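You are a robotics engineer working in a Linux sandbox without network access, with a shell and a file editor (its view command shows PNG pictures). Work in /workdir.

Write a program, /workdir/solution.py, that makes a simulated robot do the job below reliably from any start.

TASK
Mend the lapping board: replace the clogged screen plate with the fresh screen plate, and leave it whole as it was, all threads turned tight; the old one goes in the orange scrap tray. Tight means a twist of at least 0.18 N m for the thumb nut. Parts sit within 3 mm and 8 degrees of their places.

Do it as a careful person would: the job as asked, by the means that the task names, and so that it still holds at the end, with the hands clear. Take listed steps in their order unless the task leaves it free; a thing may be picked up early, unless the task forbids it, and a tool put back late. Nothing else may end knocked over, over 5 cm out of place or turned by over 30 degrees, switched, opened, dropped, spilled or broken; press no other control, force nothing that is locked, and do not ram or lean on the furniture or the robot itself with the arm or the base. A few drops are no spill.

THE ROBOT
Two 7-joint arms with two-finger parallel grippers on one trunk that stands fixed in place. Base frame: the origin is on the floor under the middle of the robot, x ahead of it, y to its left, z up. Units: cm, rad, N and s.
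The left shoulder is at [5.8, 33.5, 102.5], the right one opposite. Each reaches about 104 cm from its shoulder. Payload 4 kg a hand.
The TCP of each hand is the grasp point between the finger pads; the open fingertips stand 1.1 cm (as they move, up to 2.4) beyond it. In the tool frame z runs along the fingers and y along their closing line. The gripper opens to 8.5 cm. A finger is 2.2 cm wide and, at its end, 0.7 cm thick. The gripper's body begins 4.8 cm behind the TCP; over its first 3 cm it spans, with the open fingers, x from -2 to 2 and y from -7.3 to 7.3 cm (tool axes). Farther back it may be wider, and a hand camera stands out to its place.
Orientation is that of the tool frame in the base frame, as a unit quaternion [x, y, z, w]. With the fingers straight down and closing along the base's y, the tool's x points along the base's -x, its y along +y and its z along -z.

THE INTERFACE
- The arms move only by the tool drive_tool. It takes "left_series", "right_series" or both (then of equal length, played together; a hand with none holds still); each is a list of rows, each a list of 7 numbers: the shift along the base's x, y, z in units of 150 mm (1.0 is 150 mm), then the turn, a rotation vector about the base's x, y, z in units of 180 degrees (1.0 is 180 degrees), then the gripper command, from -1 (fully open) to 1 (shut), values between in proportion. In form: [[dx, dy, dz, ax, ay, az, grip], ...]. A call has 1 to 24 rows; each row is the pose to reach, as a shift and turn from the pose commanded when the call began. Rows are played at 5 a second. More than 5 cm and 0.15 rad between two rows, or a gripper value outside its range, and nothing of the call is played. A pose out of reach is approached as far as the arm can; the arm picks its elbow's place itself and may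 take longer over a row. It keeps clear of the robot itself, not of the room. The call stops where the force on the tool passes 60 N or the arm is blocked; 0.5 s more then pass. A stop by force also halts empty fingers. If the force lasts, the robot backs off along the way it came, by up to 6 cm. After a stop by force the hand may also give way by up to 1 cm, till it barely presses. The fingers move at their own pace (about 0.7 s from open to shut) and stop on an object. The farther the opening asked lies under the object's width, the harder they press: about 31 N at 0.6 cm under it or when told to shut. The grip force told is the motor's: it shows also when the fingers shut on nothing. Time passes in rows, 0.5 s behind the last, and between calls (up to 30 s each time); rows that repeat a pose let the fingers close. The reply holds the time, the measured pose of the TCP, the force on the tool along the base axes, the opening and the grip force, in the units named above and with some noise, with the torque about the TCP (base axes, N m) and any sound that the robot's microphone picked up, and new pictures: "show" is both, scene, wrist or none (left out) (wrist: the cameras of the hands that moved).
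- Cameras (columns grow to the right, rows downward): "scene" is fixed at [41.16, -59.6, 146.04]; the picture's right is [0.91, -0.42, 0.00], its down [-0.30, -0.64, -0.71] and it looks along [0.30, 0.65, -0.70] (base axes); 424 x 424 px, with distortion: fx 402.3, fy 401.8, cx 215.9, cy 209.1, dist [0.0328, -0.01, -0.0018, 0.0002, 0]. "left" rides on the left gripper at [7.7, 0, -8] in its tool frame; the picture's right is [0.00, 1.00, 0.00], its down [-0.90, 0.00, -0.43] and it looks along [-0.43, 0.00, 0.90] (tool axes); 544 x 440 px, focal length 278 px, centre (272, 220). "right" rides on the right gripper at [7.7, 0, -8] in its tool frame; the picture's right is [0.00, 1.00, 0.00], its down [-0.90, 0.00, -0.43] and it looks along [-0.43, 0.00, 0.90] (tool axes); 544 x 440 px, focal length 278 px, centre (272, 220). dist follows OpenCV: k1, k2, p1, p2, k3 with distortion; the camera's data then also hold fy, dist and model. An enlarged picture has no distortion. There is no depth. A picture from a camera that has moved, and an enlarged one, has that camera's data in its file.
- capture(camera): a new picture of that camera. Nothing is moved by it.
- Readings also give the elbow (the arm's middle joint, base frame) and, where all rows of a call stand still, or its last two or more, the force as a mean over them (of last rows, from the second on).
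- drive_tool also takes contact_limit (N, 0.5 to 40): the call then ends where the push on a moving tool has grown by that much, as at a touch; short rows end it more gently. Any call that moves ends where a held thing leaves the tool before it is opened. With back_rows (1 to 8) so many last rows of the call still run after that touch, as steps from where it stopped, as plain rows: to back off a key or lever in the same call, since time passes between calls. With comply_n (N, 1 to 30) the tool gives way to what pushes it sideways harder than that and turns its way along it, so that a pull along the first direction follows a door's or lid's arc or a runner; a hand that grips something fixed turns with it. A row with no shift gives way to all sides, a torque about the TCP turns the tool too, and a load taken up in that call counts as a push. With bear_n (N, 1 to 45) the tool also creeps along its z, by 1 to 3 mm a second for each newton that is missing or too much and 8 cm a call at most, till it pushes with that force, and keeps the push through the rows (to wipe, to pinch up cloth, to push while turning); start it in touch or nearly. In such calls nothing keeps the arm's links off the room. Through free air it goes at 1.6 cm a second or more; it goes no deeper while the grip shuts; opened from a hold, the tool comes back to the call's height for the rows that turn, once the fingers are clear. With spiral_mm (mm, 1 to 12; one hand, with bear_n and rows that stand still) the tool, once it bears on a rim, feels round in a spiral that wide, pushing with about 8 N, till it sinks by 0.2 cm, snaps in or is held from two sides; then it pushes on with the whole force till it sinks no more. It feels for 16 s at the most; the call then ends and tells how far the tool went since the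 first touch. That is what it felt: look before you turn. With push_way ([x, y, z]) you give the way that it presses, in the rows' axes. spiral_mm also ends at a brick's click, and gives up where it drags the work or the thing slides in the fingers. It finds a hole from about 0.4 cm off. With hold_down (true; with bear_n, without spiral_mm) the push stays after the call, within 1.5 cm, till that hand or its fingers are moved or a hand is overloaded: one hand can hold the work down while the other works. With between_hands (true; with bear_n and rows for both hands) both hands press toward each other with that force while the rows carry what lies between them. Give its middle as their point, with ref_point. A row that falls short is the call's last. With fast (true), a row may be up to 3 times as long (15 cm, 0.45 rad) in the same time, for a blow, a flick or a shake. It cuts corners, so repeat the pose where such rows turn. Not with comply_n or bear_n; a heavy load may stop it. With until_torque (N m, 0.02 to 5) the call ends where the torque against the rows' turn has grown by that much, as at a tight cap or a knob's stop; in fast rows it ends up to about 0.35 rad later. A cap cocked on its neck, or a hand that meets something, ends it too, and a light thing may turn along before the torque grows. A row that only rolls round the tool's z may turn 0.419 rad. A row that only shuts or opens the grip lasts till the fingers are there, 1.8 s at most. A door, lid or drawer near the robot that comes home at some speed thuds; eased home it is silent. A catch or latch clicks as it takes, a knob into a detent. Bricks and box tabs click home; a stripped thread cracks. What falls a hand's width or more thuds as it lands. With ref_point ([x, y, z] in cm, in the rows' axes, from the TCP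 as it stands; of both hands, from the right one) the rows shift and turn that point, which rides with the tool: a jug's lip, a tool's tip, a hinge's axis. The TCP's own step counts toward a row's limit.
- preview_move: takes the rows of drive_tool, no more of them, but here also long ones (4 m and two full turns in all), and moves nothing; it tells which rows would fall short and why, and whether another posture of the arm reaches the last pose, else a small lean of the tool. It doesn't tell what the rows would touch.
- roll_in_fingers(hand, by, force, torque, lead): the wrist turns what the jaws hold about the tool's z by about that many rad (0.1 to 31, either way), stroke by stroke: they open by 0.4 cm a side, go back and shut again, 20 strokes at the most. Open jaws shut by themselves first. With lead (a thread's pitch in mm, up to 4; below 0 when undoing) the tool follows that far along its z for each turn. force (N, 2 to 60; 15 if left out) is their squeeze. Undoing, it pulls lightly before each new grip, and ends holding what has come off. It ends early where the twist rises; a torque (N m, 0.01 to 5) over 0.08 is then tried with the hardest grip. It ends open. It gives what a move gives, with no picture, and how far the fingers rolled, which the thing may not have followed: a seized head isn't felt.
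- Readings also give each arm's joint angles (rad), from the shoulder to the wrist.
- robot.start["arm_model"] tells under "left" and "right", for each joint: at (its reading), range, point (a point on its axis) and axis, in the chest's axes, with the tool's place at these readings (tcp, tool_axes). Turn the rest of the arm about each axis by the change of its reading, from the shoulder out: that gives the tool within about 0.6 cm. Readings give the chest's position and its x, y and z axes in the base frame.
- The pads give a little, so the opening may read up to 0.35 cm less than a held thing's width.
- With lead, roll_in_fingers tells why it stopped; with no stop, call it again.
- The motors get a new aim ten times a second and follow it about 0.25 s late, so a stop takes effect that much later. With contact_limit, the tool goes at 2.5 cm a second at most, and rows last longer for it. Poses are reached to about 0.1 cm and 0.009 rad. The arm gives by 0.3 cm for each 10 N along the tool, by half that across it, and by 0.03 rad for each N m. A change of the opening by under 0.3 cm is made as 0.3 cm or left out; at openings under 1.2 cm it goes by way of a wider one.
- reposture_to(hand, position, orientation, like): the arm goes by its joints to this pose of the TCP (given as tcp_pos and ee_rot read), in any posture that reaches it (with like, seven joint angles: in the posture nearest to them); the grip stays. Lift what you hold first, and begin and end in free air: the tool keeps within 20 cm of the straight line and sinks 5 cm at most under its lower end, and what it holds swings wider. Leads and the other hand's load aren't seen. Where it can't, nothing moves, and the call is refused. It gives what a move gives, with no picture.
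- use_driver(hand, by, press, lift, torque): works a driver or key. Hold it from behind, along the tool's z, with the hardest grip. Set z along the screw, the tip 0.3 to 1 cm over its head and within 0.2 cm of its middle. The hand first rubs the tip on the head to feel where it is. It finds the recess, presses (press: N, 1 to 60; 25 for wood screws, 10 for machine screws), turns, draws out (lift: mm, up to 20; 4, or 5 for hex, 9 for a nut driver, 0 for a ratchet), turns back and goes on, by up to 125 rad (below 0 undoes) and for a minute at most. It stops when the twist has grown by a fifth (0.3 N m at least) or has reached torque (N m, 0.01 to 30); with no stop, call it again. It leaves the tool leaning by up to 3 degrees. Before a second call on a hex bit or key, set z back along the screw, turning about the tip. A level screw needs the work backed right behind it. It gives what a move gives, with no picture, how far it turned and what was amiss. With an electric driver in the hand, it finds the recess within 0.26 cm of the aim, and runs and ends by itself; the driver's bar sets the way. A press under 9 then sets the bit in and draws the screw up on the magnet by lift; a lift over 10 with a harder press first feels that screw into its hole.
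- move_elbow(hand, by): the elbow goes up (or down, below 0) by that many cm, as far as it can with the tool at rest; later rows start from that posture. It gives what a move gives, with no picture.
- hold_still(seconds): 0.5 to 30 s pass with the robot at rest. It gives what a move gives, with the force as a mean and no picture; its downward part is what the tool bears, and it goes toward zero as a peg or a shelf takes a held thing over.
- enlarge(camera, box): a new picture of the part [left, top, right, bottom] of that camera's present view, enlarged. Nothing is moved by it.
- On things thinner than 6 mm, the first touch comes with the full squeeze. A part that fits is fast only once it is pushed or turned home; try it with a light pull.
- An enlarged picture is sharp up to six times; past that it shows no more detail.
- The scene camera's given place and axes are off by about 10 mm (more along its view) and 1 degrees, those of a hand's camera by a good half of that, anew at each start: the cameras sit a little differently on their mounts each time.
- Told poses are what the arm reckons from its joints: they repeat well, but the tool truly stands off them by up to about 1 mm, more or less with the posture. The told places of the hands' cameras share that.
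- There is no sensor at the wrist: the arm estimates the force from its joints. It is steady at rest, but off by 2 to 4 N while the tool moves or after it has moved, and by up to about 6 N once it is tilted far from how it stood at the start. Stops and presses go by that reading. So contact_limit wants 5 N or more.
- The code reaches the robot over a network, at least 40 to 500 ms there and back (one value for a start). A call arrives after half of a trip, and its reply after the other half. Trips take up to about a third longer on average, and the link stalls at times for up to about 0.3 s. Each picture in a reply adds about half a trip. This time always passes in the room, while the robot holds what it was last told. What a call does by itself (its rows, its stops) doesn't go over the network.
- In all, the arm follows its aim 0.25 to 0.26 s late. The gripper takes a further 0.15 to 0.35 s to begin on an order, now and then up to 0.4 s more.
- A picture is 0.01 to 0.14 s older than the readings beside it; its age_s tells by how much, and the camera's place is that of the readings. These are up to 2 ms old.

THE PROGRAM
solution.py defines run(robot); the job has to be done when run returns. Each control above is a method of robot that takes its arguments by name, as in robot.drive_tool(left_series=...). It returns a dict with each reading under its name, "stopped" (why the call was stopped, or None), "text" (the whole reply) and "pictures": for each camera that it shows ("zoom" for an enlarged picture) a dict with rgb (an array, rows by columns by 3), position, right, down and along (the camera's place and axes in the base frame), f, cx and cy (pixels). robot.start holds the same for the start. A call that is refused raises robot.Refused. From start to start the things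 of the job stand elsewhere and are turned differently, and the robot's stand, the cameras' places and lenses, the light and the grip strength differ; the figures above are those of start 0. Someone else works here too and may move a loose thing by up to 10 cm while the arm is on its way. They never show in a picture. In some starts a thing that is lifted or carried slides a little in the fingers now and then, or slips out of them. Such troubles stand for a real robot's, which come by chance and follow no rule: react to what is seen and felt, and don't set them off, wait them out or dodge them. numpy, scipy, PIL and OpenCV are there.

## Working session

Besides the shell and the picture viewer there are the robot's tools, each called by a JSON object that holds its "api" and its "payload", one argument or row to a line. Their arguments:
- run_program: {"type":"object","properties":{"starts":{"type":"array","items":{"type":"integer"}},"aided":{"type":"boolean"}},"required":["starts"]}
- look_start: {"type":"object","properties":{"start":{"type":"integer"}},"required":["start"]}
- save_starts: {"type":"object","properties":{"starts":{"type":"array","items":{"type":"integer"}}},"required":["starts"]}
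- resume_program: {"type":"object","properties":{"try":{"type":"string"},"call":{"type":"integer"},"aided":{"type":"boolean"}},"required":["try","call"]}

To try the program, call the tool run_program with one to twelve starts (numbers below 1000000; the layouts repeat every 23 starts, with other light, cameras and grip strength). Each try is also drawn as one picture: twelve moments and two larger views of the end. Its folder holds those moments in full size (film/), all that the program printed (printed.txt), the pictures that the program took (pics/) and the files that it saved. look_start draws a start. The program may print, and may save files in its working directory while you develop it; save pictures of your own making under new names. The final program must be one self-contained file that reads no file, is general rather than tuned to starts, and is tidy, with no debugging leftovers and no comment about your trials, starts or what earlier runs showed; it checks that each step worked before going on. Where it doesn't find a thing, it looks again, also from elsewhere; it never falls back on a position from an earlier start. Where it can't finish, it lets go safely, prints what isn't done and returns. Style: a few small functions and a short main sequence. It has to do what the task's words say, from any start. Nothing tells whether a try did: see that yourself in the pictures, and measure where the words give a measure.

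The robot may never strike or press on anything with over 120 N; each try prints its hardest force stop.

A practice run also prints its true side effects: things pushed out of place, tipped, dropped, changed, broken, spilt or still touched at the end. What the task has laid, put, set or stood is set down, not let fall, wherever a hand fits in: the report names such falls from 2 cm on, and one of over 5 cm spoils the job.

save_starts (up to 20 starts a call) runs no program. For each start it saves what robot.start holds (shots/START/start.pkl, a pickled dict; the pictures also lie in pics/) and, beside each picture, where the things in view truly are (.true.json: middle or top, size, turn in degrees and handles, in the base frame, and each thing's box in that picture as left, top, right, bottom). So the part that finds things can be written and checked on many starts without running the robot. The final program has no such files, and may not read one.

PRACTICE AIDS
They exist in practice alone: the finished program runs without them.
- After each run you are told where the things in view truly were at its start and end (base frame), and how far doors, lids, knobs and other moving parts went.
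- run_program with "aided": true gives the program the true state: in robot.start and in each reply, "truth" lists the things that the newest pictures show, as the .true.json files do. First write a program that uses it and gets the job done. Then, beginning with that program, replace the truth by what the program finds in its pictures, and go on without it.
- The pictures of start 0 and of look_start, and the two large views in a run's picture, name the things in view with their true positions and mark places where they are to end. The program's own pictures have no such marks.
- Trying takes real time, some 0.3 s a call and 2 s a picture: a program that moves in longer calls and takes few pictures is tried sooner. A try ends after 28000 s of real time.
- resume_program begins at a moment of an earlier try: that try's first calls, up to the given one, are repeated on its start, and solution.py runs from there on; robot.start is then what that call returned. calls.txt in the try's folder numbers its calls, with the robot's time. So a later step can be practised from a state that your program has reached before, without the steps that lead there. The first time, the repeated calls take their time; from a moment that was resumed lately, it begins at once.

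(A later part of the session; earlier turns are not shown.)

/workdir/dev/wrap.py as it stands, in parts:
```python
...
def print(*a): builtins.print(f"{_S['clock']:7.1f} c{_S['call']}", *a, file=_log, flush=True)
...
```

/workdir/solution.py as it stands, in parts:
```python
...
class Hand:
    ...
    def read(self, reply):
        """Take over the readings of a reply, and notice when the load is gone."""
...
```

{"api": "run_program", "payload": {
  "starts": [241,242,243,244,245,246,247,248,249,250,251,252]
}}

```text
start 241: the program ran to its end; ended at 1283 s after 513 calls; force stops 0; side effects: none; picture: runs/048_start241/film.png
truly, at the start (base frame, cm): lapping board middle [66.8, 11.3, 77.5], turned -108.0 degrees; fresh screen plate middle [73.3, 37.6, 75.6], turned -18.0 degrees; guide fence middle [66.8, 11.3, 78.0], turned -108.0 degrees; screen clamp middle [69.9, 20.8, 77.6], turned -108.0 degrees; nylon collar middle [69.9, 20.8, 79.4], turned -108.0 degrees; screen clamp middle [63.7, 1.8, 77.6], turned -108.0 degrees; nylon collar middle [63.7, 1.8, 79.4], turned -108.0 degrees; thumb nut middle [69.9, 20.8, 80.5], turned -108.0 degrees; thumb nut middle [63.7, 1.8, 80.5], turned -108.0 degrees; clogged screen plate middle [66.8, 11.3, 76.6], turned -108.0 degrees; orange scrap tray top [69.5, -20.0, 74.4], turned -90.0 degrees; scrap tray middle [69.5, -20.0, 75.4], turned -90.0 degrees; plate rest middle [73.3, 37.6, 74.6], turned -108.0 degrees
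truly, at the end (base frame, cm): lapping board middle [66.8, 11.3, 77.5], turned -108.0 degrees; fresh screen plate middle [66.8, 11.3, 76.6], turned -108.0 degrees; guide fence middle [66.9, 11.4, 78.0], turned -108.0 degrees; screen clamp middle [69.9, 20.9, 77.6], turned -108.0 degrees; nylon collar middle [69.9, 20.9, 79.4], turned -109.0 degrees; screen clamp middle [63.7, 1.8, 77.6], turned -109.0 degrees; nylon collar middle [63.7, 1.9, 79.4], turned -101.0 degrees; thumb nut middle [69.9, 20.8, 80.5], turned -24.0 degrees; thumb nut middle [63.7, 1.8, 80.5], turned 28.0 degrees; clogged screen plate middle [69.5, -20.2, 74.8], turned 180.0 degrees; orange scrap tray top [69.5, -20.0, 74.4], turned -90.0 degrees; wax band pattern middle [64.9, -42.9, 76.3], turned -90.0 degrees; wax band pattern middle [64.9, -38.7, 76.3], turned -90.0 degrees; wax band pattern middle [64.9, -47.1, 76.3], turned -90.0 degrees; wax signet pattern middle [69.5, -42.9, 76.4], turned -90.0 degrees; wax signet pattern middle [69.5, -38.7, 76.4], turned -90.0 degrees
The board is mended.

start 242: the program ran to its end; ended at 1246 s after 523 calls; force stops 0; side effects: none; picture: runs/048_start242/film.png
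truly, at the start (base frame, cm): lapping board middle [71.5, 11.3, 77.5], turned -107.0 degrees; fresh screen plate middle [77.6, 37.7, 75.6], turned -17.0 degrees; guide fence middle [71.5, 11.3, 78.0], turned -107.0 degrees; screen clamp middle [74.5, 20.9, 77.6], turned -107.0 degrees; nylon collar middle [74.5, 20.9, 79.4], turned -107.0 degrees; screen clamp middle [68.6, 1.8, 77.6], turned -107.0 degrees; nylon collar middle [68.6, 1.8, 79.4], turned -107.0 degrees; thumb nut middle [74.5, 20.9, 80.5], turned -107.0 degrees; thumb nut middle [68.6, 1.8, 80.5], turned -107.0 degrees; clogged screen plate middle [71.5, 11.3, 76.6], turned -107.0 degrees; orange scrap tray top [69.5, -20.0, 74.4], turned -90.0 degrees; scrap tray middle [69.5, -20.0, 75.4], turned -90.0 degrees; wax band pattern middle [64.9, -38.7, 76.3], turned -90.0 degrees; wax signet pattern middle [69.5, -38.7, 76.4], turned -90.0 degrees; wax band pattern middle [64.9, -42.9, 76.3], turned -90.0 degrees; wax signet pattern middle [69.5, -42.9, 76.4], turned -90.0 degrees
truly, at the end (base frame, cm): lapping board middle [71.5, 11.3, 77.5], turned -107.0 degrees; fresh screen plate middle [71.6, 11.3, 76.6], turned -107.0 degrees; guide fence middle [71.5, 11.3, 78.0], turned -107.0 degrees; screen clamp middle [74.5, 20.9, 77.6], turned -107.0 degrees; nylon collar middle [74.4, 20.8, 79.4], turned -107.0 degrees; screen clamp middle [68.6, 1.7, 77.6], turned -107.0 degrees; nylon collar middle [68.5, 1.8, 79.4], turned -123.0 degrees; thumb nut middle [74.5, 20.9, 80.5], turned 93.0 degrees; thumb nut middle [68.6, 1.8, 80.5], turned 33.0 degrees; clogged screen plate middle [69.5, -20.5, 74.8], turned -180.0 degrees; orange scrap tray top [69.6, -20.0, 74.4], turned -90.0 degrees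; wax band pattern middle [64.9, -42.9, 76.3], turned -90.0 degrees; wax band pattern middle [64.9, -38.7, 76.3], turned -90.0 degrees; wax band pattern middle [64.9, -47.1, 76.3], turned -90.0 degrees; wax band pattern middle [64.9, -51.3, 76.3], turned -90.0 degrees; wax signet pattern middle [69.5, -42.9, 76.4], turned -90.0 degrees
Trying again: the thumb nut has left the fingers.
The board is mended.

start 243: the program ran to its end; ended at 1231 s after 484 calls; force stops 0; side effects: none; picture: runs/048_start243/film.png
truly, at the start (base frame, cm): lapping board middle [68.8, 30.5, 77.5], turned -80.0 degrees; fresh screen plate middle [70.4, 49.4, 75.6], turned 9.0 degrees; guide fence middle [68.8, 30.5, 78.0], turned -80.0 degrees; screen clamp middle [67.1, 40.4, 77.6], turned -80.0 degrees; nylon collar middle [67.1, 40.4, 79.4], turned -80.0 degrees; screen clamp middle [70.6, 20.7, 77.6], turned -80.0 degrees; nylon collar middle [70.6, 20.7, 79.4], turned -80.0 degrees; thumb nut middle [67.1, 40.4, 80.5], turned -80.0 degrees; thumb nut middle [70.6, 20.7, 80.5], turned -80.0 degrees; clogged screen plate middle [68.8, 30.5, 76.6], turned -80.0 degrees; orange scrap tray top [69.5, -10.0, 74.4], turned -90.0 degrees; scrap tray middle [69.5, -10.0, 75.4], turned -90.0 degrees; plate rest middle [70.4, 49.4, 74.6], turned -81.0 degrees
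truly, at the end (base frame, cm): lapping board middle [68.8, 30.5, 77.5], turned -80.0 degrees; fresh screen plate middle [68.8, 30.5, 76.6], turned -80.0 degrees; guide fence middle [68.8, 30.5, 78.0], turned -80.0 degrees; screen clamp middle [67.0, 40.4, 77.6], turned -80.0 degrees; nylon collar middle [67.1, 40.3, 79.4], turned -81.0 degrees; thumb nut middle [67.1, 40.4, 80.5], turned 10.0 degrees; thumb nut middle [70.6, 20.7, 80.5], turned 57.0 degrees; clogged screen plate middle [69.6, -10.1, 74.8], turned 0.0 degrees; orange scrap tray top [69.6, -10.1, 74.4], turned -90.0 degrees; wax band pattern middle [64.9, -32.9, 76.3], turned -90.0 degrees; wax band pattern middle [64.9, -28.7, 76.3], turned -90.0 degrees; wax signet pattern middle [69.5, -32.9, 76.4], turned -90.0 degrees; pattern block middle [69.5, -35.0, 74.8], turned -90.0 degrees; wax signet pattern middle [69.5, -28.7, 76.4], turned -90.0 degrees; plate rest middle [70.6, 49.4, 74.6], turned -81.0 degrees; wax bezel pattern middle [74.1, -37.1, 76.6], turned -90.0 degrees
The board is mended.

start 244: the program ran to its end; ended at 1237 s after 522 calls; force stops 0; side effects: none; picture: runs/048_start244/film.png
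truly, at the start (base frame, cm): lapping board middle [69.9, 1.9, 77.5], turned -85.0 degrees; fresh screen plate middle [65.4, 28.6, 75.6], turned 5.0 degrees; guide fence middle [69.9, 1.9, 78.0], turned -85.0 degrees; screen clamp middle [68.9, 11.9, 77.6], turned -85.0 degrees; nylon collar middle [68.9, 11.9, 79.4], turned -85.0 degrees; screen clamp middle [70.8, -8.0, 77.6], turned -85.0 degrees; nylon collar middle [70.8, -8.0, 79.4], turned -85.0 degrees; thumb nut middle [68.9, 11.9, 80.5], turned -85.0 degrees; thumb nut middle [70.8, -8.0, 80.5], turned -85.0 degrees; clogged screen plate middle [69.9, 1.9, 76.6], turned -85.0 degrees; orange scrap tray top [69.5, -20.0, 74.4], turned -90.0 degrees; wax band pattern middle [64.9, -38.7, 76.3], turned -90.0 degrees; scrap tray middle [69.5, -20.0, 75.4], turned -90.0 degrees; wax signet pattern middle [69.5, -38.7, 76.4], turned -90.0 degrees; wax band pattern middle [64.9, -42.9, 76.3], turned -90.0 degrees; wax bezel pattern middle [74.1, -38.7, 76.6], turned -90.0 degrees
truly, at the end (base frame, cm): lapping board middle [69.8, 1.9, 77.5], turned -85.0 degrees; fresh screen plate middle [69.9, 1.9, 76.6], turned -85.0 degrees; guide fence middle [69.9, 2.0, 78.0], turned -84.0 degrees; screen clamp middle [68.9, 11.9, 77.6], turned -85.0 degrees; nylon collar middle [68.9, 11.9, 79.4], turned -86.0 degrees; screen clamp middle [70.8, -8.1, 77.6], turned -85.0 degrees; nylon collar middle [70.8, -8.0, 79.4], turned -92.0 degrees; thumb nut middle [68.9, 11.9, 80.5], turned 76.0 degrees; thumb nut middle [70.8, -8.0, 80.5], turned -13.0 degrees; clogged screen plate middle [69.6, -19.8, 74.8], turned -180.0 degrees; orange scrap tray top [69.5, -20.0, 74.4], turned -90.0 degrees; wax signet pattern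 middle [69.5, -38.7, 76.4], turned -90.0 degrees; plate rest middle [65.4, 28.7, 74.6], turned -85.0 degrees; pattern block middle [69.5, -45.0, 74.8], turned -90.0 degrees; wax bezel pattern middle [74.1, -42.9, 76.6], turned -90.0 degrees; wax bezel pattern middle [74.1, -38.7, 76.6], turned -90.0 degrees
The board is mended.

start 245: the program ran to its end; ended at 1339 s after 535 calls; force stops 0; side effects: none; picture: runs/048_start245/film.png
truly, at the start (base frame, cm): lapping board middle [66.9, 9.7, 77.5], turned -108.0 degrees; fresh screen plate middle [73.4, 36.0, 75.6], turned -18.0 degrees; guide fence middle [66.9, 9.7, 78.0], turned -108.0 degrees; screen clamp middle [70.0, 19.2, 77.6], turned -108.0 degrees; nylon collar middle [70.0, 19.2, 79.4], turned -108.0 degrees; screen clamp middle [63.7, 0.2, 77.6], turned -108.0 degrees; nylon collar middle [63.7, 0.2, 79.4], turned -108.0 degrees; thumb nut middle [70.0, 19.2, 80.5], turned -108.0 degrees; thumb nut middle [63.7, 0.2, 80.5], turned -108.0 degrees; clogged screen plate middle [66.9, 9.7, 76.6], turned -108.0 degrees; orange scrap tray top [74.5, -15.0, 74.4], turned -90.0 degrees; plate rest middle [73.4, 36.0, 74.6], turned -108.0 degrees; scrap tray middle [74.5, -15.0, 75.4], turned -90.0 degrees
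truly, at the end (base frame, cm): lapping board middle [66.9, 9.7, 77.5], turned -108.0 degrees; fresh screen plate middle [66.9, 9.7, 76.6], turned -108.0 degrees; guide fence middle [66.9, 9.8, 78.0], turned -108.0 degrees; screen clamp middle [70.1, 19.3, 77.6], turned -108.0 degrees; nylon collar middle [70.0, 19.2, 79.4], turned -108.0 degrees; screen clamp middle [63.8, 0.2, 77.6], turned -109.0 degrees; nylon collar middle [63.7, 0.2, 79.4], turned -108.0 degrees; thumb nut middle [70.0, 19.2, 80.5], turned 24.0 degrees; thumb nut middle [63.7, 0.2, 80.5], turned 31.0 degrees; clogged screen plate middle [74.5, -15.1, 74.8], turned -180.0 degrees; orange scrap tray top [74.5, -15.0, 74.4], turned -90.0 degrees; wax signet pattern middle [74.5, -33.7, 76.4], turned -90.0 degrees; plate rest middle [73.6, 36.1, 74.6], turned -108.0 degrees; pattern block middle [74.5, -40.0, 74.8], turned -90.0 degrees
Trying again: the fingers have not got the screen clamp.
Trying again: the screen clamp was not where it was expected.
The board is mended.

start 246: the program ran to its end; ended at 1267 s after 551 calls; force stops 0; side effects: none; picture: runs/048_start246/film.png
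truly, at the start (base frame, cm): lapping board middle [72.7, 6.8, 77.5], turned -98.0 degrees; fresh screen plate middle [74.3, 33.8, 75.6], turned -8.0 degrees; guide fence middle [72.7, 6.8, 78.0], turned -98.0 degrees; screen clamp middle [74.0, 16.7, 77.6], turned -98.0 degrees; nylon collar middle [74.0, 16.7, 79.4], turned -98.0 degrees; screen clamp middle [71.4, -3.1, 77.6], turned -98.0 degrees; nylon collar middle [71.4, -3.1, 79.4], turned -98.0 degrees; thumb nut middle [74.0, 16.7, 80.5], turned -98.0 degrees; thumb nut middle [71.4, -3.1, 80.5], turned -98.0 degrees; clogged screen plate middle [72.7, 6.8, 76.6], turned -98.0 degrees; orange scrap tray top [69.5, -20.0, 74.4], turned -90.0 degrees; scrap tray middle [69.5, -20.0, 75.4], turned -90.0 degrees; wax band pattern middle [64.9, -38.7, 76.3], turned -90.0 degrees; wax signet pattern middle [69.5, -38.7, 76.4], turned -90.0 degrees; wax band pattern middle [64.9, -42.9, 76.3], turned -90.0 degrees; wax bezel pattern middle [74.1, -38.7, 76.6], turned -90.0 degrees
truly, at the end (base frame, cm): lapping board middle [71.7, 6.7, 77.5], turned -102.0 degrees; fresh screen plate middle [71.8, 6.8, 76.6], turned 78.0 degrees; guide fence middle [71.7, 6.8, 78.0], turned -102.0 degrees; screen clamp middle [73.9, 16.6, 77.6], turned -102.0 degrees; nylon collar middle [73.9, 16.5, 79.4], turned -102.0 degrees; screen clamp middle [69.5, -3.1, 77.6], turned -103.0 degrees; nylon collar middle [69.6, -3.0, 79.4], turned -95.0 degrees; thumb nut middle [73.8, 16.5, 80.5], turned 43.0 degrees; thumb nut middle [69.6, -3.0, 80.5], turned -15.0 degrees; clogged screen plate middle [69.7, -20.1, 74.8], turned 180.0 degrees; orange scrap tray top [69.5, -20.0, 74.4], turned -90.0 degrees; pattern block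 middle [69.5, -45.0, 74.8], turned -90.0 degrees; plate rest middle [74.4, 33.9, 74.6], turned -97.0 degrees; scrap tray middle [69.5, -20.0, 75.4], turned -90.0 degrees
The board is mended.

start 247: the program ran to its end; ended at 1243 s after 541 calls; force stops 0; side effects: none; picture: runs/048_start247/film.png
truly, at the start (base frame, cm): lapping board middle [70.9, 9.2, 77.5], turned -97.0 degrees; fresh screen plate middle [68.4, 28.1, 75.6], turned -9.0 degrees; guide fence middle [70.9, 9.2, 78.0], turned -97.0 degrees; screen clamp middle [72.1, 19.1, 77.6], turned -97.0 degrees; nylon collar middle [72.1, 19.1, 79.4], turned -97.0 degrees; screen clamp middle [69.6, -0.8, 77.6], turned -97.0 degrees; nylon collar middle [69.6, -0.8, 79.4], turned -97.0 degrees; thumb nut middle [72.1, 19.1, 80.5], turned -97.0 degrees; thumb nut middle [69.6, -0.8, 80.5], turned -97.0 degrees; clogged screen plate middle [70.9, 9.2, 76.6], turned -97.0 degrees; orange scrap tray top [69.5, -15.0, 74.4], turned -90.0 degrees; scrap tray middle [69.5, -15.0, 75.4], turned -90.0 degrees; wax band pattern middle [64.9, -33.7, 76.3], turned -90.0 degrees; wax signet pattern middle [69.5, -33.7, 76.4], turned -90.0 degrees; wax band pattern middle [64.9, -37.9, 76.3], turned -90.0 degrees; wax signet pattern middle [69.5, -37.9, 76.4], turned -90.0 degrees
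truly, at the end (base frame, cm): lapping board middle [70.1, 9.1, 77.5], turned -101.0 degrees; fresh screen plate middle [70.1, 9.2, 76.6], turned 78.0 degrees; guide fence middle [70.1, 9.1, 78.0], turned -101.0 degrees; screen clamp middle [72.0, 19.0, 77.6], turned -100.0 degrees; nylon collar middle [72.0, 18.9, 79.4], turned -93.0 degrees; screen clamp middle [68.1, -0.8, 77.6], turned -101.0 degrees; nylon collar middle [68.1, -0.6, 79.4], turned -95.0 degrees; thumb nut middle [72.0, 18.9, 80.5], turned 44.0 degrees; thumb nut middle [68.1, -0.7, 80.5], turned -9.0 degrees; clogged screen plate middle [69.4, -15.0, 74.8], turned 1.0 degrees; orange scrap tray top [69.6, -15.1, 74.4], turned -90.0 degrees; wax band pattern middle [64.9, -33.7, 76.3], turned -90.0 degrees; wax signet pattern middle [69.5, -42.1, 76.4], turned -90.0 degrees; wax signet pattern middle [69.5, -37.9, 76.4], turned -90.0 degrees; wax signet pattern middle [69.5, -46.3, 76.4], turned -90.0 degrees; wax signet pattern middle [69.5, -33.7, 76.4], turned -90.0 degrees
The board is mended.

start 248: the program ran to its end; ended at 1384 s after 584 calls; force stops 0; side effects: none; picture: runs/048_start248/film.png
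truly, at the start (base frame, cm): lapping board middle [69.2, 2.2, 77.5], turned -105.0 degrees; fresh screen plate middle [74.2, 28.8, 75.6], turned -15.0 degrees; guide fence middle [69.2, 2.2, 78.0], turned -105.0 degrees; screen clamp middle [71.8, 11.9, 77.6], turned -105.0 degrees; nylon collar middle [71.8, 11.9, 79.4], turned -105.0 degrees; screen clamp middle [66.6, -7.5, 77.6], turned -105.0 degrees; nylon collar middle [66.6, -7.5, 79.4], turned -105.0 degrees; thumb nut middle [71.8, 11.9, 80.5], turned -105.0 degrees; thumb nut middle [66.6, -7.5, 80.5], turned -105.0 degrees; clogged screen plate middle [69.2, 2.2, 76.6], turned -105.0 degrees; orange scrap tray top [69.5, -20.0, 74.4], turned -90.0 degrees; wax band pattern middle [64.9, -38.7, 76.3], turned -90.0 degrees; wax band pattern middle [64.9, -42.9, 76.3], turned -90.0 degrees; wax signet pattern middle [69.5, -38.7, 76.4], turned -90.0 degrees; scrap tray middle [69.5, -20.0, 75.4], turned -90.0 degrees; wax signet pattern middle [69.5, -42.9, 76.4], turned -90.0 degrees
truly, at the end (base frame, cm): lapping board middle [69.2, 2.2, 77.5], turned -105.0 degrees; fresh screen plate middle [69.3, 2.1, 76.6], turned -105.0 degrees; guide fence middle [69.1, 2.1, 78.0], turned -105.0 degrees; screen clamp middle [71.8, 11.9, 77.6], turned -105.0 degrees; nylon collar middle [71.7, 11.8, 79.4], turned -105.0 degrees; screen clamp middle [66.7, -7.5, 77.6], turned -105.0 degrees; nylon collar middle [66.7, -7.5, 79.4], turned -98.0 degrees; thumb nut middle [71.8, 11.9, 80.5], turned 37.0 degrees; thumb nut middle [66.7, -7.5, 80.5], turned 23.0 degrees; clogged screen plate middle [69.3, -20.0, 74.8], turned 180.0 degrees; orange scrap tray top [69.5, -20.0, 74.4], turned -90.0 degrees; wax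 signet pattern middle [69.5, -38.7, 76.4], turned -90.0 degrees; pattern block middle [69.5, -45.0, 74.8], turned -90.0 degrees; wax bezel pattern middle [74.1, -38.7, 76.6], turned -90.0 degrees; scrap tray middle [69.5, -20.0, 75.4], turned -90.0 degrees; plate rest middle [74.2, 28.8, 74.6], turned -105.0 degrees
Trying again: the guide fence has left the fingers.
The board is mended.

start 249: the program ran to its end; ended at 1153 s after 522 calls; force stops 0; side effects: none; picture: runs/048_start249/film.png
truly, at the start (base frame, cm): lapping board middle [62.7, 5.6, 77.5], turned -109.0 degrees; fresh screen plate middle [69.3, 31.9, 75.6], turned -19.0 degrees; guide fence middle [62.7, 5.6, 78.0], turned -109.0 degrees; screen clamp middle [65.8, 15.1, 77.6], turned -109.0 degrees; nylon collar middle [65.8, 15.1, 79.4], turned -109.0 degrees; screen clamp middle [59.5, -3.9, 77.6], turned -109.0 degrees; nylon collar middle [59.5, -3.9, 79.4], turned -109.0 degrees; thumb nut middle [65.8, 15.1, 80.5], turned -109.0 degrees; thumb nut middle [59.5, -3.9, 80.5], turned -109.0 degrees; clogged screen plate middle [62.7, 5.6, 76.6], turned -109.0 degrees; orange scrap tray top [69.5, -20.0, 74.4], turned -90.0 degrees; plate rest middle [69.3, 31.9, 74.6], turned -109.0 degrees; scrap tray middle [69.5, -20.0, 75.4], turned -90.0 degrees
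truly, at the end (base frame, cm): lapping board middle [62.7, 5.6, 77.5], turned -108.0 degrees; fresh screen plate middle [62.7, 5.6, 76.6], turned -109.0 degrees; guide fence middle [62.7, 5.6, 78.0], turned -108.0 degrees; screen clamp middle [65.9, 15.2, 77.6], turned -108.0 degrees; nylon collar middle [65.9, 15.2, 79.4], turned -95.0 degrees; screen clamp middle [59.5, -3.9, 77.6], turned -109.0 degrees; nylon collar middle [59.5, -3.8, 79.4], turned -107.0 degrees; thumb nut middle [65.8, 15.1, 80.5], turned -25.0 degrees; thumb nut middle [59.5, -3.9, 80.5], turned 18.0 degrees; clogged screen plate middle [69.4, -20.0, 74.8], turned -1.0 degrees; orange scrap tray top [69.5, -20.0, 74.4], turned -90.0 degrees; wax band pattern middle [64.9, -42.9, 76.3], turned -90.0 degrees; wax band pattern middle [64.9, -38.7, 76.3], turned -90.0 degrees; wax band pattern middle [64.9, -47.1, 76.3], turned -90.0 degrees; wax signet pattern middle [69.5, -42.9, 76.4], turned -90.0 degrees; wax signet pattern middle [69.5, -38.7, 76.4], turned -90.0 degrees
The board is mended.

start 250: the program ran to its end; ended at 1163 s after 508 calls; force stops 0; side effects: none; picture: runs/048_start250/film.png
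truly, at the start (base frame, cm): lapping board middle [67.8, -8.6, 77.5], turned -92.0 degrees; fresh screen plate middle [66.7, 18.4, 75.6], turned -2.0 degrees; guide fence middle [67.8, -8.6, 78.0], turned -92.0 degrees; screen clamp middle [68.1, 1.4, 77.6], turned -92.0 degrees; nylon collar middle [68.1, 1.4, 79.4], turned -92.0 degrees; screen clamp middle [67.4, -18.6, 77.6], turned -92.0 degrees; nylon collar middle [67.4, -18.6, 79.4], turned -92.0 degrees; thumb nut middle [68.1, 1.4, 80.5], turned -92.0 degrees; thumb nut middle [67.4, -18.6, 80.5], turned -92.0 degrees; clogged screen plate middle [67.8, -8.6, 76.6], turned -92.0 degrees; orange scrap tray top [69.5, -30.0, 74.4], turned -90.0 degrees; plate rest middle [66.7, 18.4, 74.6], turned -92.0 degrees; wax band pattern middle [64.9, -48.7, 76.3], turned -90.0 degrees; scrap tray middle [69.5, -30.0, 75.4], turned -90.0 degrees; wax band pattern middle [64.9, -52.9, 76.3], turned -90.0 degrees; wax signet pattern middle [69.5, -48.7, 76.4], turned -90.0 degrees
truly, at the end (base frame, cm): lapping board middle [67.8, -8.6, 77.5], turned -92.0 degrees; fresh screen plate middle [67.9, -8.7, 76.6], turned 88.0 degrees; guide fence middle [67.7, -8.6, 78.0], turned -92.0 degrees; screen clamp middle [67.4, -18.7, 77.6], turned -92.0 degrees; nylon collar middle [67.4, -18.6, 79.4], turned -93.0 degrees; thumb nut middle [68.1, 1.4, 80.5], turned 60.0 degrees; thumb nut middle [67.4, -18.6, 80.5], turned 7.0 degrees; clogged screen plate middle [69.5, -30.0, 74.8], turned 180.0 degrees; orange scrap tray top [69.5, -30.0, 74.4], turned -90.0 degrees; wax band pattern middle [64.9, -48.7, 76.3], turned -90.0 degrees; wax band pattern middle [64.9, -52.9, 76.3], turned -90.0 degrees; wax band pattern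 middle [64.9, -57.1, 76.3], turned -90.0 degrees; wax signet pattern middle [69.5, -48.7, 76.4], turned -90.0 degrees; wax signet pattern middle [69.5, -52.9, 76.4], turned -90.0 degrees; wax signet pattern middle [69.5, -57.1, 76.4], turned -90.0 degrees; scrap tray middle [69.5, -30.0, 75.4], turned -90.0 degrees
The board is mended.

start 251: the program ran to its end; ended at 1575 s after 674 calls; force stops 0; side effects: none; picture: runs/048_start251/film.png
truly, at the start (base frame, cm): lapping board middle [69.0, 9.7, 77.5], turned -85.0 degrees; fresh screen plate middle [64.5, 36.4, 75.6], turned 5.0 degrees; guide fence middle [69.0, 9.7, 78.0], turned -85.0 degrees; screen clamp middle [68.1, 19.7, 77.6], turned -85.0 degrees; nylon collar middle [68.1, 19.7, 79.4], turned -85.0 degrees; screen clamp middle [70.0, -0.3, 77.6], turned -85.0 degrees; nylon collar middle [70.0, -0.3, 79.4], turned -85.0 degrees; thumb nut middle [68.1, 19.7, 80.5], turned -85.0 degrees; thumb nut middle [70.0, -0.3, 80.5], turned -85.0 degrees; clogged screen plate middle [69.0, 9.7, 76.6], turned -85.0 degrees; orange scrap tray top [69.5, -20.0, 74.4], turned -90.0 degrees; wax band pattern middle [64.9, -38.7, 76.3], turned -90.0 degrees; scrap tray middle [69.5, -20.0, 75.4], turned -90.0 degrees; plate rest middle [64.5, 36.4, 74.6], turned -85.0 degrees; wax signet pattern middle [69.5, -38.7, 76.4], turned -90.0 degrees; wax band pattern middle [64.9, -42.9, 76.3], turned -90.0 degrees
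truly, at the end (base frame, cm): lapping board middle [67.9, 9.4, 77.5], turned -90.0 degrees; fresh screen plate middle [68.0, 9.4, 76.6], turned -90.0 degrees; guide fence middle [68.0, 9.4, 78.0], turned -90.0 degrees; screen clamp middle [67.9, 19.5, 77.6], turned -90.0 degrees; nylon collar middle [67.9, 19.5, 79.4], turned -84.0 degrees; screen clamp middle [67.9, -0.6, 77.6], turned -90.0 degrees; nylon collar middle [68.0, -0.6, 79.4], turned 139.0 degrees; thumb nut middle [67.9, 19.4, 80.5], turned 15.0 degrees; thumb nut middle [68.0, -0.6, 80.5], turned -96.0 degrees; clogged screen plate middle [69.6, -20.0, 74.8], turned -180.0 degrees; orange scrap tray top [69.5, -20.0, 74.4], turned -90.0 degrees; wax band pattern middle [64.9, -42.9, 76.3], turned -90.0 degrees; wax band pattern middle [64.9, -38.7, 76.3], turned -90.0 degrees; wax band pattern middle [64.9, -47.1, 76.3], turned -90.0 degrees; wax band pattern middle [64.9, -51.3, 76.3], turned -90.0 degrees; plate rest middle [64.5, 36.4, 74.6], turned -84.0 degrees
Trying again: the fingers have not got the nylon collar.
Trying again: the nylon collar was not where it was expected.
Trying again: the fingers have not got the nylon collar.
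Trying again: the nylon collar was not where it was expected.
Trying again: the thumb nut has left the fingers.
The board is mended.

start 252: the program ran to its end; ended at 1421 s after 529 calls; force stops 0; side effects: none; picture: runs/048_start252/film.png
truly, at the start (base frame, cm): lapping board middle [66.8, 9.1, 77.5], turned -107.0 degrees; fresh screen plate middle [68.8, 28.6, 75.6], turned -18.0 degrees; guide fence middle [66.8, 9.1, 78.0], turned -107.0 degrees; screen clamp middle [69.8, 18.6, 77.6], turned -107.0 degrees; nylon collar middle [69.8, 18.6, 79.4], turned -107.0 degrees; screen clamp middle [63.8, -0.5, 77.6], turned -107.0 degrees; nylon collar middle [63.8, -0.5, 79.4], turned -107.0 degrees; thumb nut middle [69.8, 18.6, 80.5], turned -107.0 degrees; thumb nut middle [63.8, -0.5, 80.5], turned -107.0 degrees; clogged screen plate middle [66.8, 9.1, 76.6], turned -107.0 degrees; orange scrap tray top [69.5, -20.0, 74.4], turned -90.0 degrees; scrap tray middle [69.5, -20.0, 75.4], turned -90.0 degrees; plate rest middle [68.8, 28.6, 74.6], turned -108.0 degrees; wax band pattern middle [64.9, -38.7, 76.3], turned -90.0 degrees; wax signet pattern middle [69.5, -38.7, 76.4], turned -90.0 degrees; wax band pattern middle [64.9, -42.9, 76.3], turned -90.0 degrees
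truly, at the end (base frame, cm): lapping board middle [66.8, 9.1, 77.5], turned -107.0 degrees; fresh screen plate middle [66.8, 9.1, 76.6], turned -107.0 degrees; guide fence middle [66.9, 9.0, 78.0], turned -107.0 degrees; screen clamp middle [69.8, 18.7, 77.6], turned -108.0 degrees; nylon collar middle [69.8, 18.7, 79.4], turned -90.0 degrees; screen clamp middle [63.8, -0.5, 77.6], turned -108.0 degrees; nylon collar middle [63.9, -0.5, 79.4], turned -86.0 degrees; thumb nut middle [69.8, 18.6, 80.5], turned -15.0 degrees; thumb nut middle [63.9, -0.5, 80.5], turned 19.0 degrees; clogged screen plate middle [69.7, -20.0, 74.8], turned 180.0 degrees; orange scrap tray top [69.6, -20.0, 74.4], turned -90.0 degrees; wax band pattern middle [64.9, -42.9, 76.3], turned -90.0 degrees; wax band pattern middle [64.9, -38.7, 76.3], turned -90.0 degrees; wax band pattern middle [64.9, -47.1, 76.3], turned -90.0 degrees; wax band pattern middle [64.9, -51.3, 76.3], turned -90.0 degrees; wax signet pattern middle [69.5, -42.9, 76.4], turned -90.0 degrees
The board is mended.
```

```bash
cd /workdir && cmp solution.py clean_048.py && cmp solution.py runs/048_start252/solution.py && echo "solution.py is the build that ran 048"; cat dev/ends.py; python3 dev/ends.py '048_*'; ls runs/048_start243/film
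```

```text
solution.py is the build that ran 048
# ends.py RUNGLOB : per run, board + nut pictures after each tightening, and the last picture (plate in the tray)
import sys,glob,cv2,numpy as np
rows=[]
for d in sorted(glob.glob(f'/workdir/runs/{sys.argv[1]}')):
    calls=[l.split() for l in open(d+'/calls.txt') if l[0].isdigit()]
    shots=[i for i,c in enumerate(calls) if c[3] in('enlarge','capture')]
    fs=sorted(glob.glob(d+'/pics/*.png'),key=lambda f:int(f.split('/')[-1].split('_')[0]))
    fs=fs[-len(shots):]
    after=sorted({next(k for k,s in enumerate(shots) if s>i) for i,c in enumerate(calls) if c[3]=='roll_in_fingers'})[-2:]
    pick=[after[0]+1,after[1]+1,after[1],len(fs)-1] if len(after)==2 else [len(fs)-k for k in (4,3,2,1)]
    ims=[cv2.resize(cv2.imread(fs[k]),(204,165),interpolation=cv2.INTER_AREA) for k in pick]
    cv2.putText(ims[0],d.split('start')[-1],(3,16),0,.6,(255,0,255),2); rows.append(np.hstack(ims))
rows+=[rows[0]*0]*(len(rows)%2)
cv2.imwrite('/workdir/m.png',np.vstack([np.hstack(rows[i:i+2]) for i in range(0,len(rows),2)]))
00_0s.png
01_56s.png
02_98s.png
03_149s.png
04_219s.png
05_310s.png
06_386s.png
07_533s.png
08_732s.png
09_909s.png
10_1085s.png
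11_1231s.png
```

View /workdir/m.png

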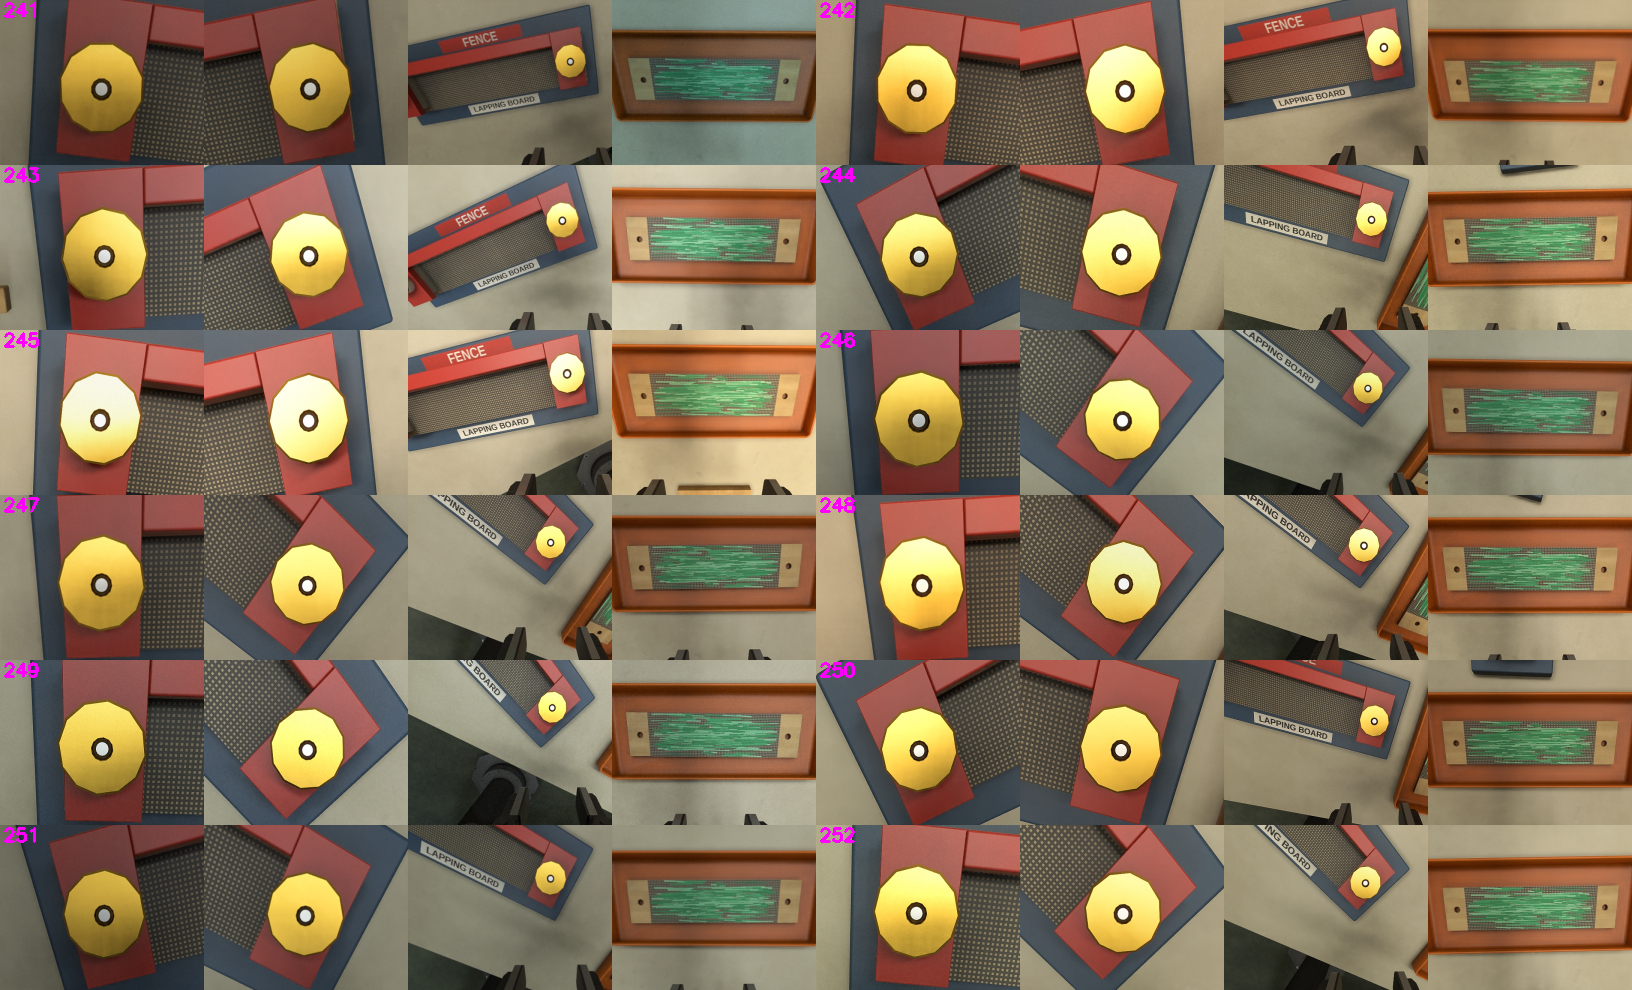

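```bash
cd /workdir && cmp solution.py clean_048.py && echo same && wc -l solution.py && python -c "import ast;ast.parse(open('solution.py').read());print('ok')" && grep -nE "open\(|np\.load|pickle|imwrite|truth|start 0|trial" solution.py; ls runs | tail -14; ls runs/048_start243 runs/048_start243/film; ls runs/048_start243/pics | tail -12; cat runs/048_start243/printed.txt; echo ----; cat runs/048_start250/printed.txt; ls runs/048_start250/pics | tail -12; cat dev/pics.py
```

```text
same
1430 solution.py
ok
046_start219
047_start240
048_start241
048_start242
048_start243
048_start244
048_start245
048_start246
048_start247
048_start248
048_start249
048_start250
048_start251
048_start252
runs/048_start243:
calls.txt
film
film.png
pics
printed.txt
solution.py

runs/048_start243/film:
00_0s.png
01_56s.png
02_98s.png
03_149s.png
04_219s.png
05_310s.png
06_386s.png
07_533s.png
08_732s.png
09_909s.png
10_1085s.png
11_1231s.png
528_left.json
528_left.png
530_left.json
530_left.png
532_left.json
532_left.png
534_left.json
534_left.png
536_zoom.json
536_zoom.png
537_zoom.json
537_zoom.png
The board is mended.
----
The board is mended.
548_left.json
548_left.png
550_left.json
550_left.png
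554_right.json
554_right.png
556_right.json
556_right.png
558_zoom.json
558_zoom.png
559_zoom.json
559_zoom.png
# pics.py RUN cols scale n n n ... : sheet of the program's own pictures (by position from the end if negative)
import sys,glob,cv2,numpy as np
run,cols,sc=sys.argv[1],int(sys.argv[2]),float(sys.argv[3]); fs=sorted(glob.glob(f'/workdir/runs/{run}/pics/*.png'),key=lambda f:int(f.split('/')[-1].split('_')[0]))
ims=[]
for a in sys.argv[4:]:
    f=fs[int(a)] if a[0]=='-' else next(f for f in fs if int(f.split('/')[-1].split('_')[0])==int(a))
    im=cv2.resize(cv2.imread(f),(int(544*sc),int(440*sc)),interpolation=cv2.INTER_AREA); cv2.putText(im,f.split('/')[-1][:-4],(3,14),0,.5,(255,0,255),1); ims.append(im)
ims+=[ims[0]*0]*(-len(ims)%cols)
cv2.imwrite('/workdir/m.png',np.vstack([np.hstack(ims[i:i+cols]) for i in range(0,len(ims),cols)]))
```

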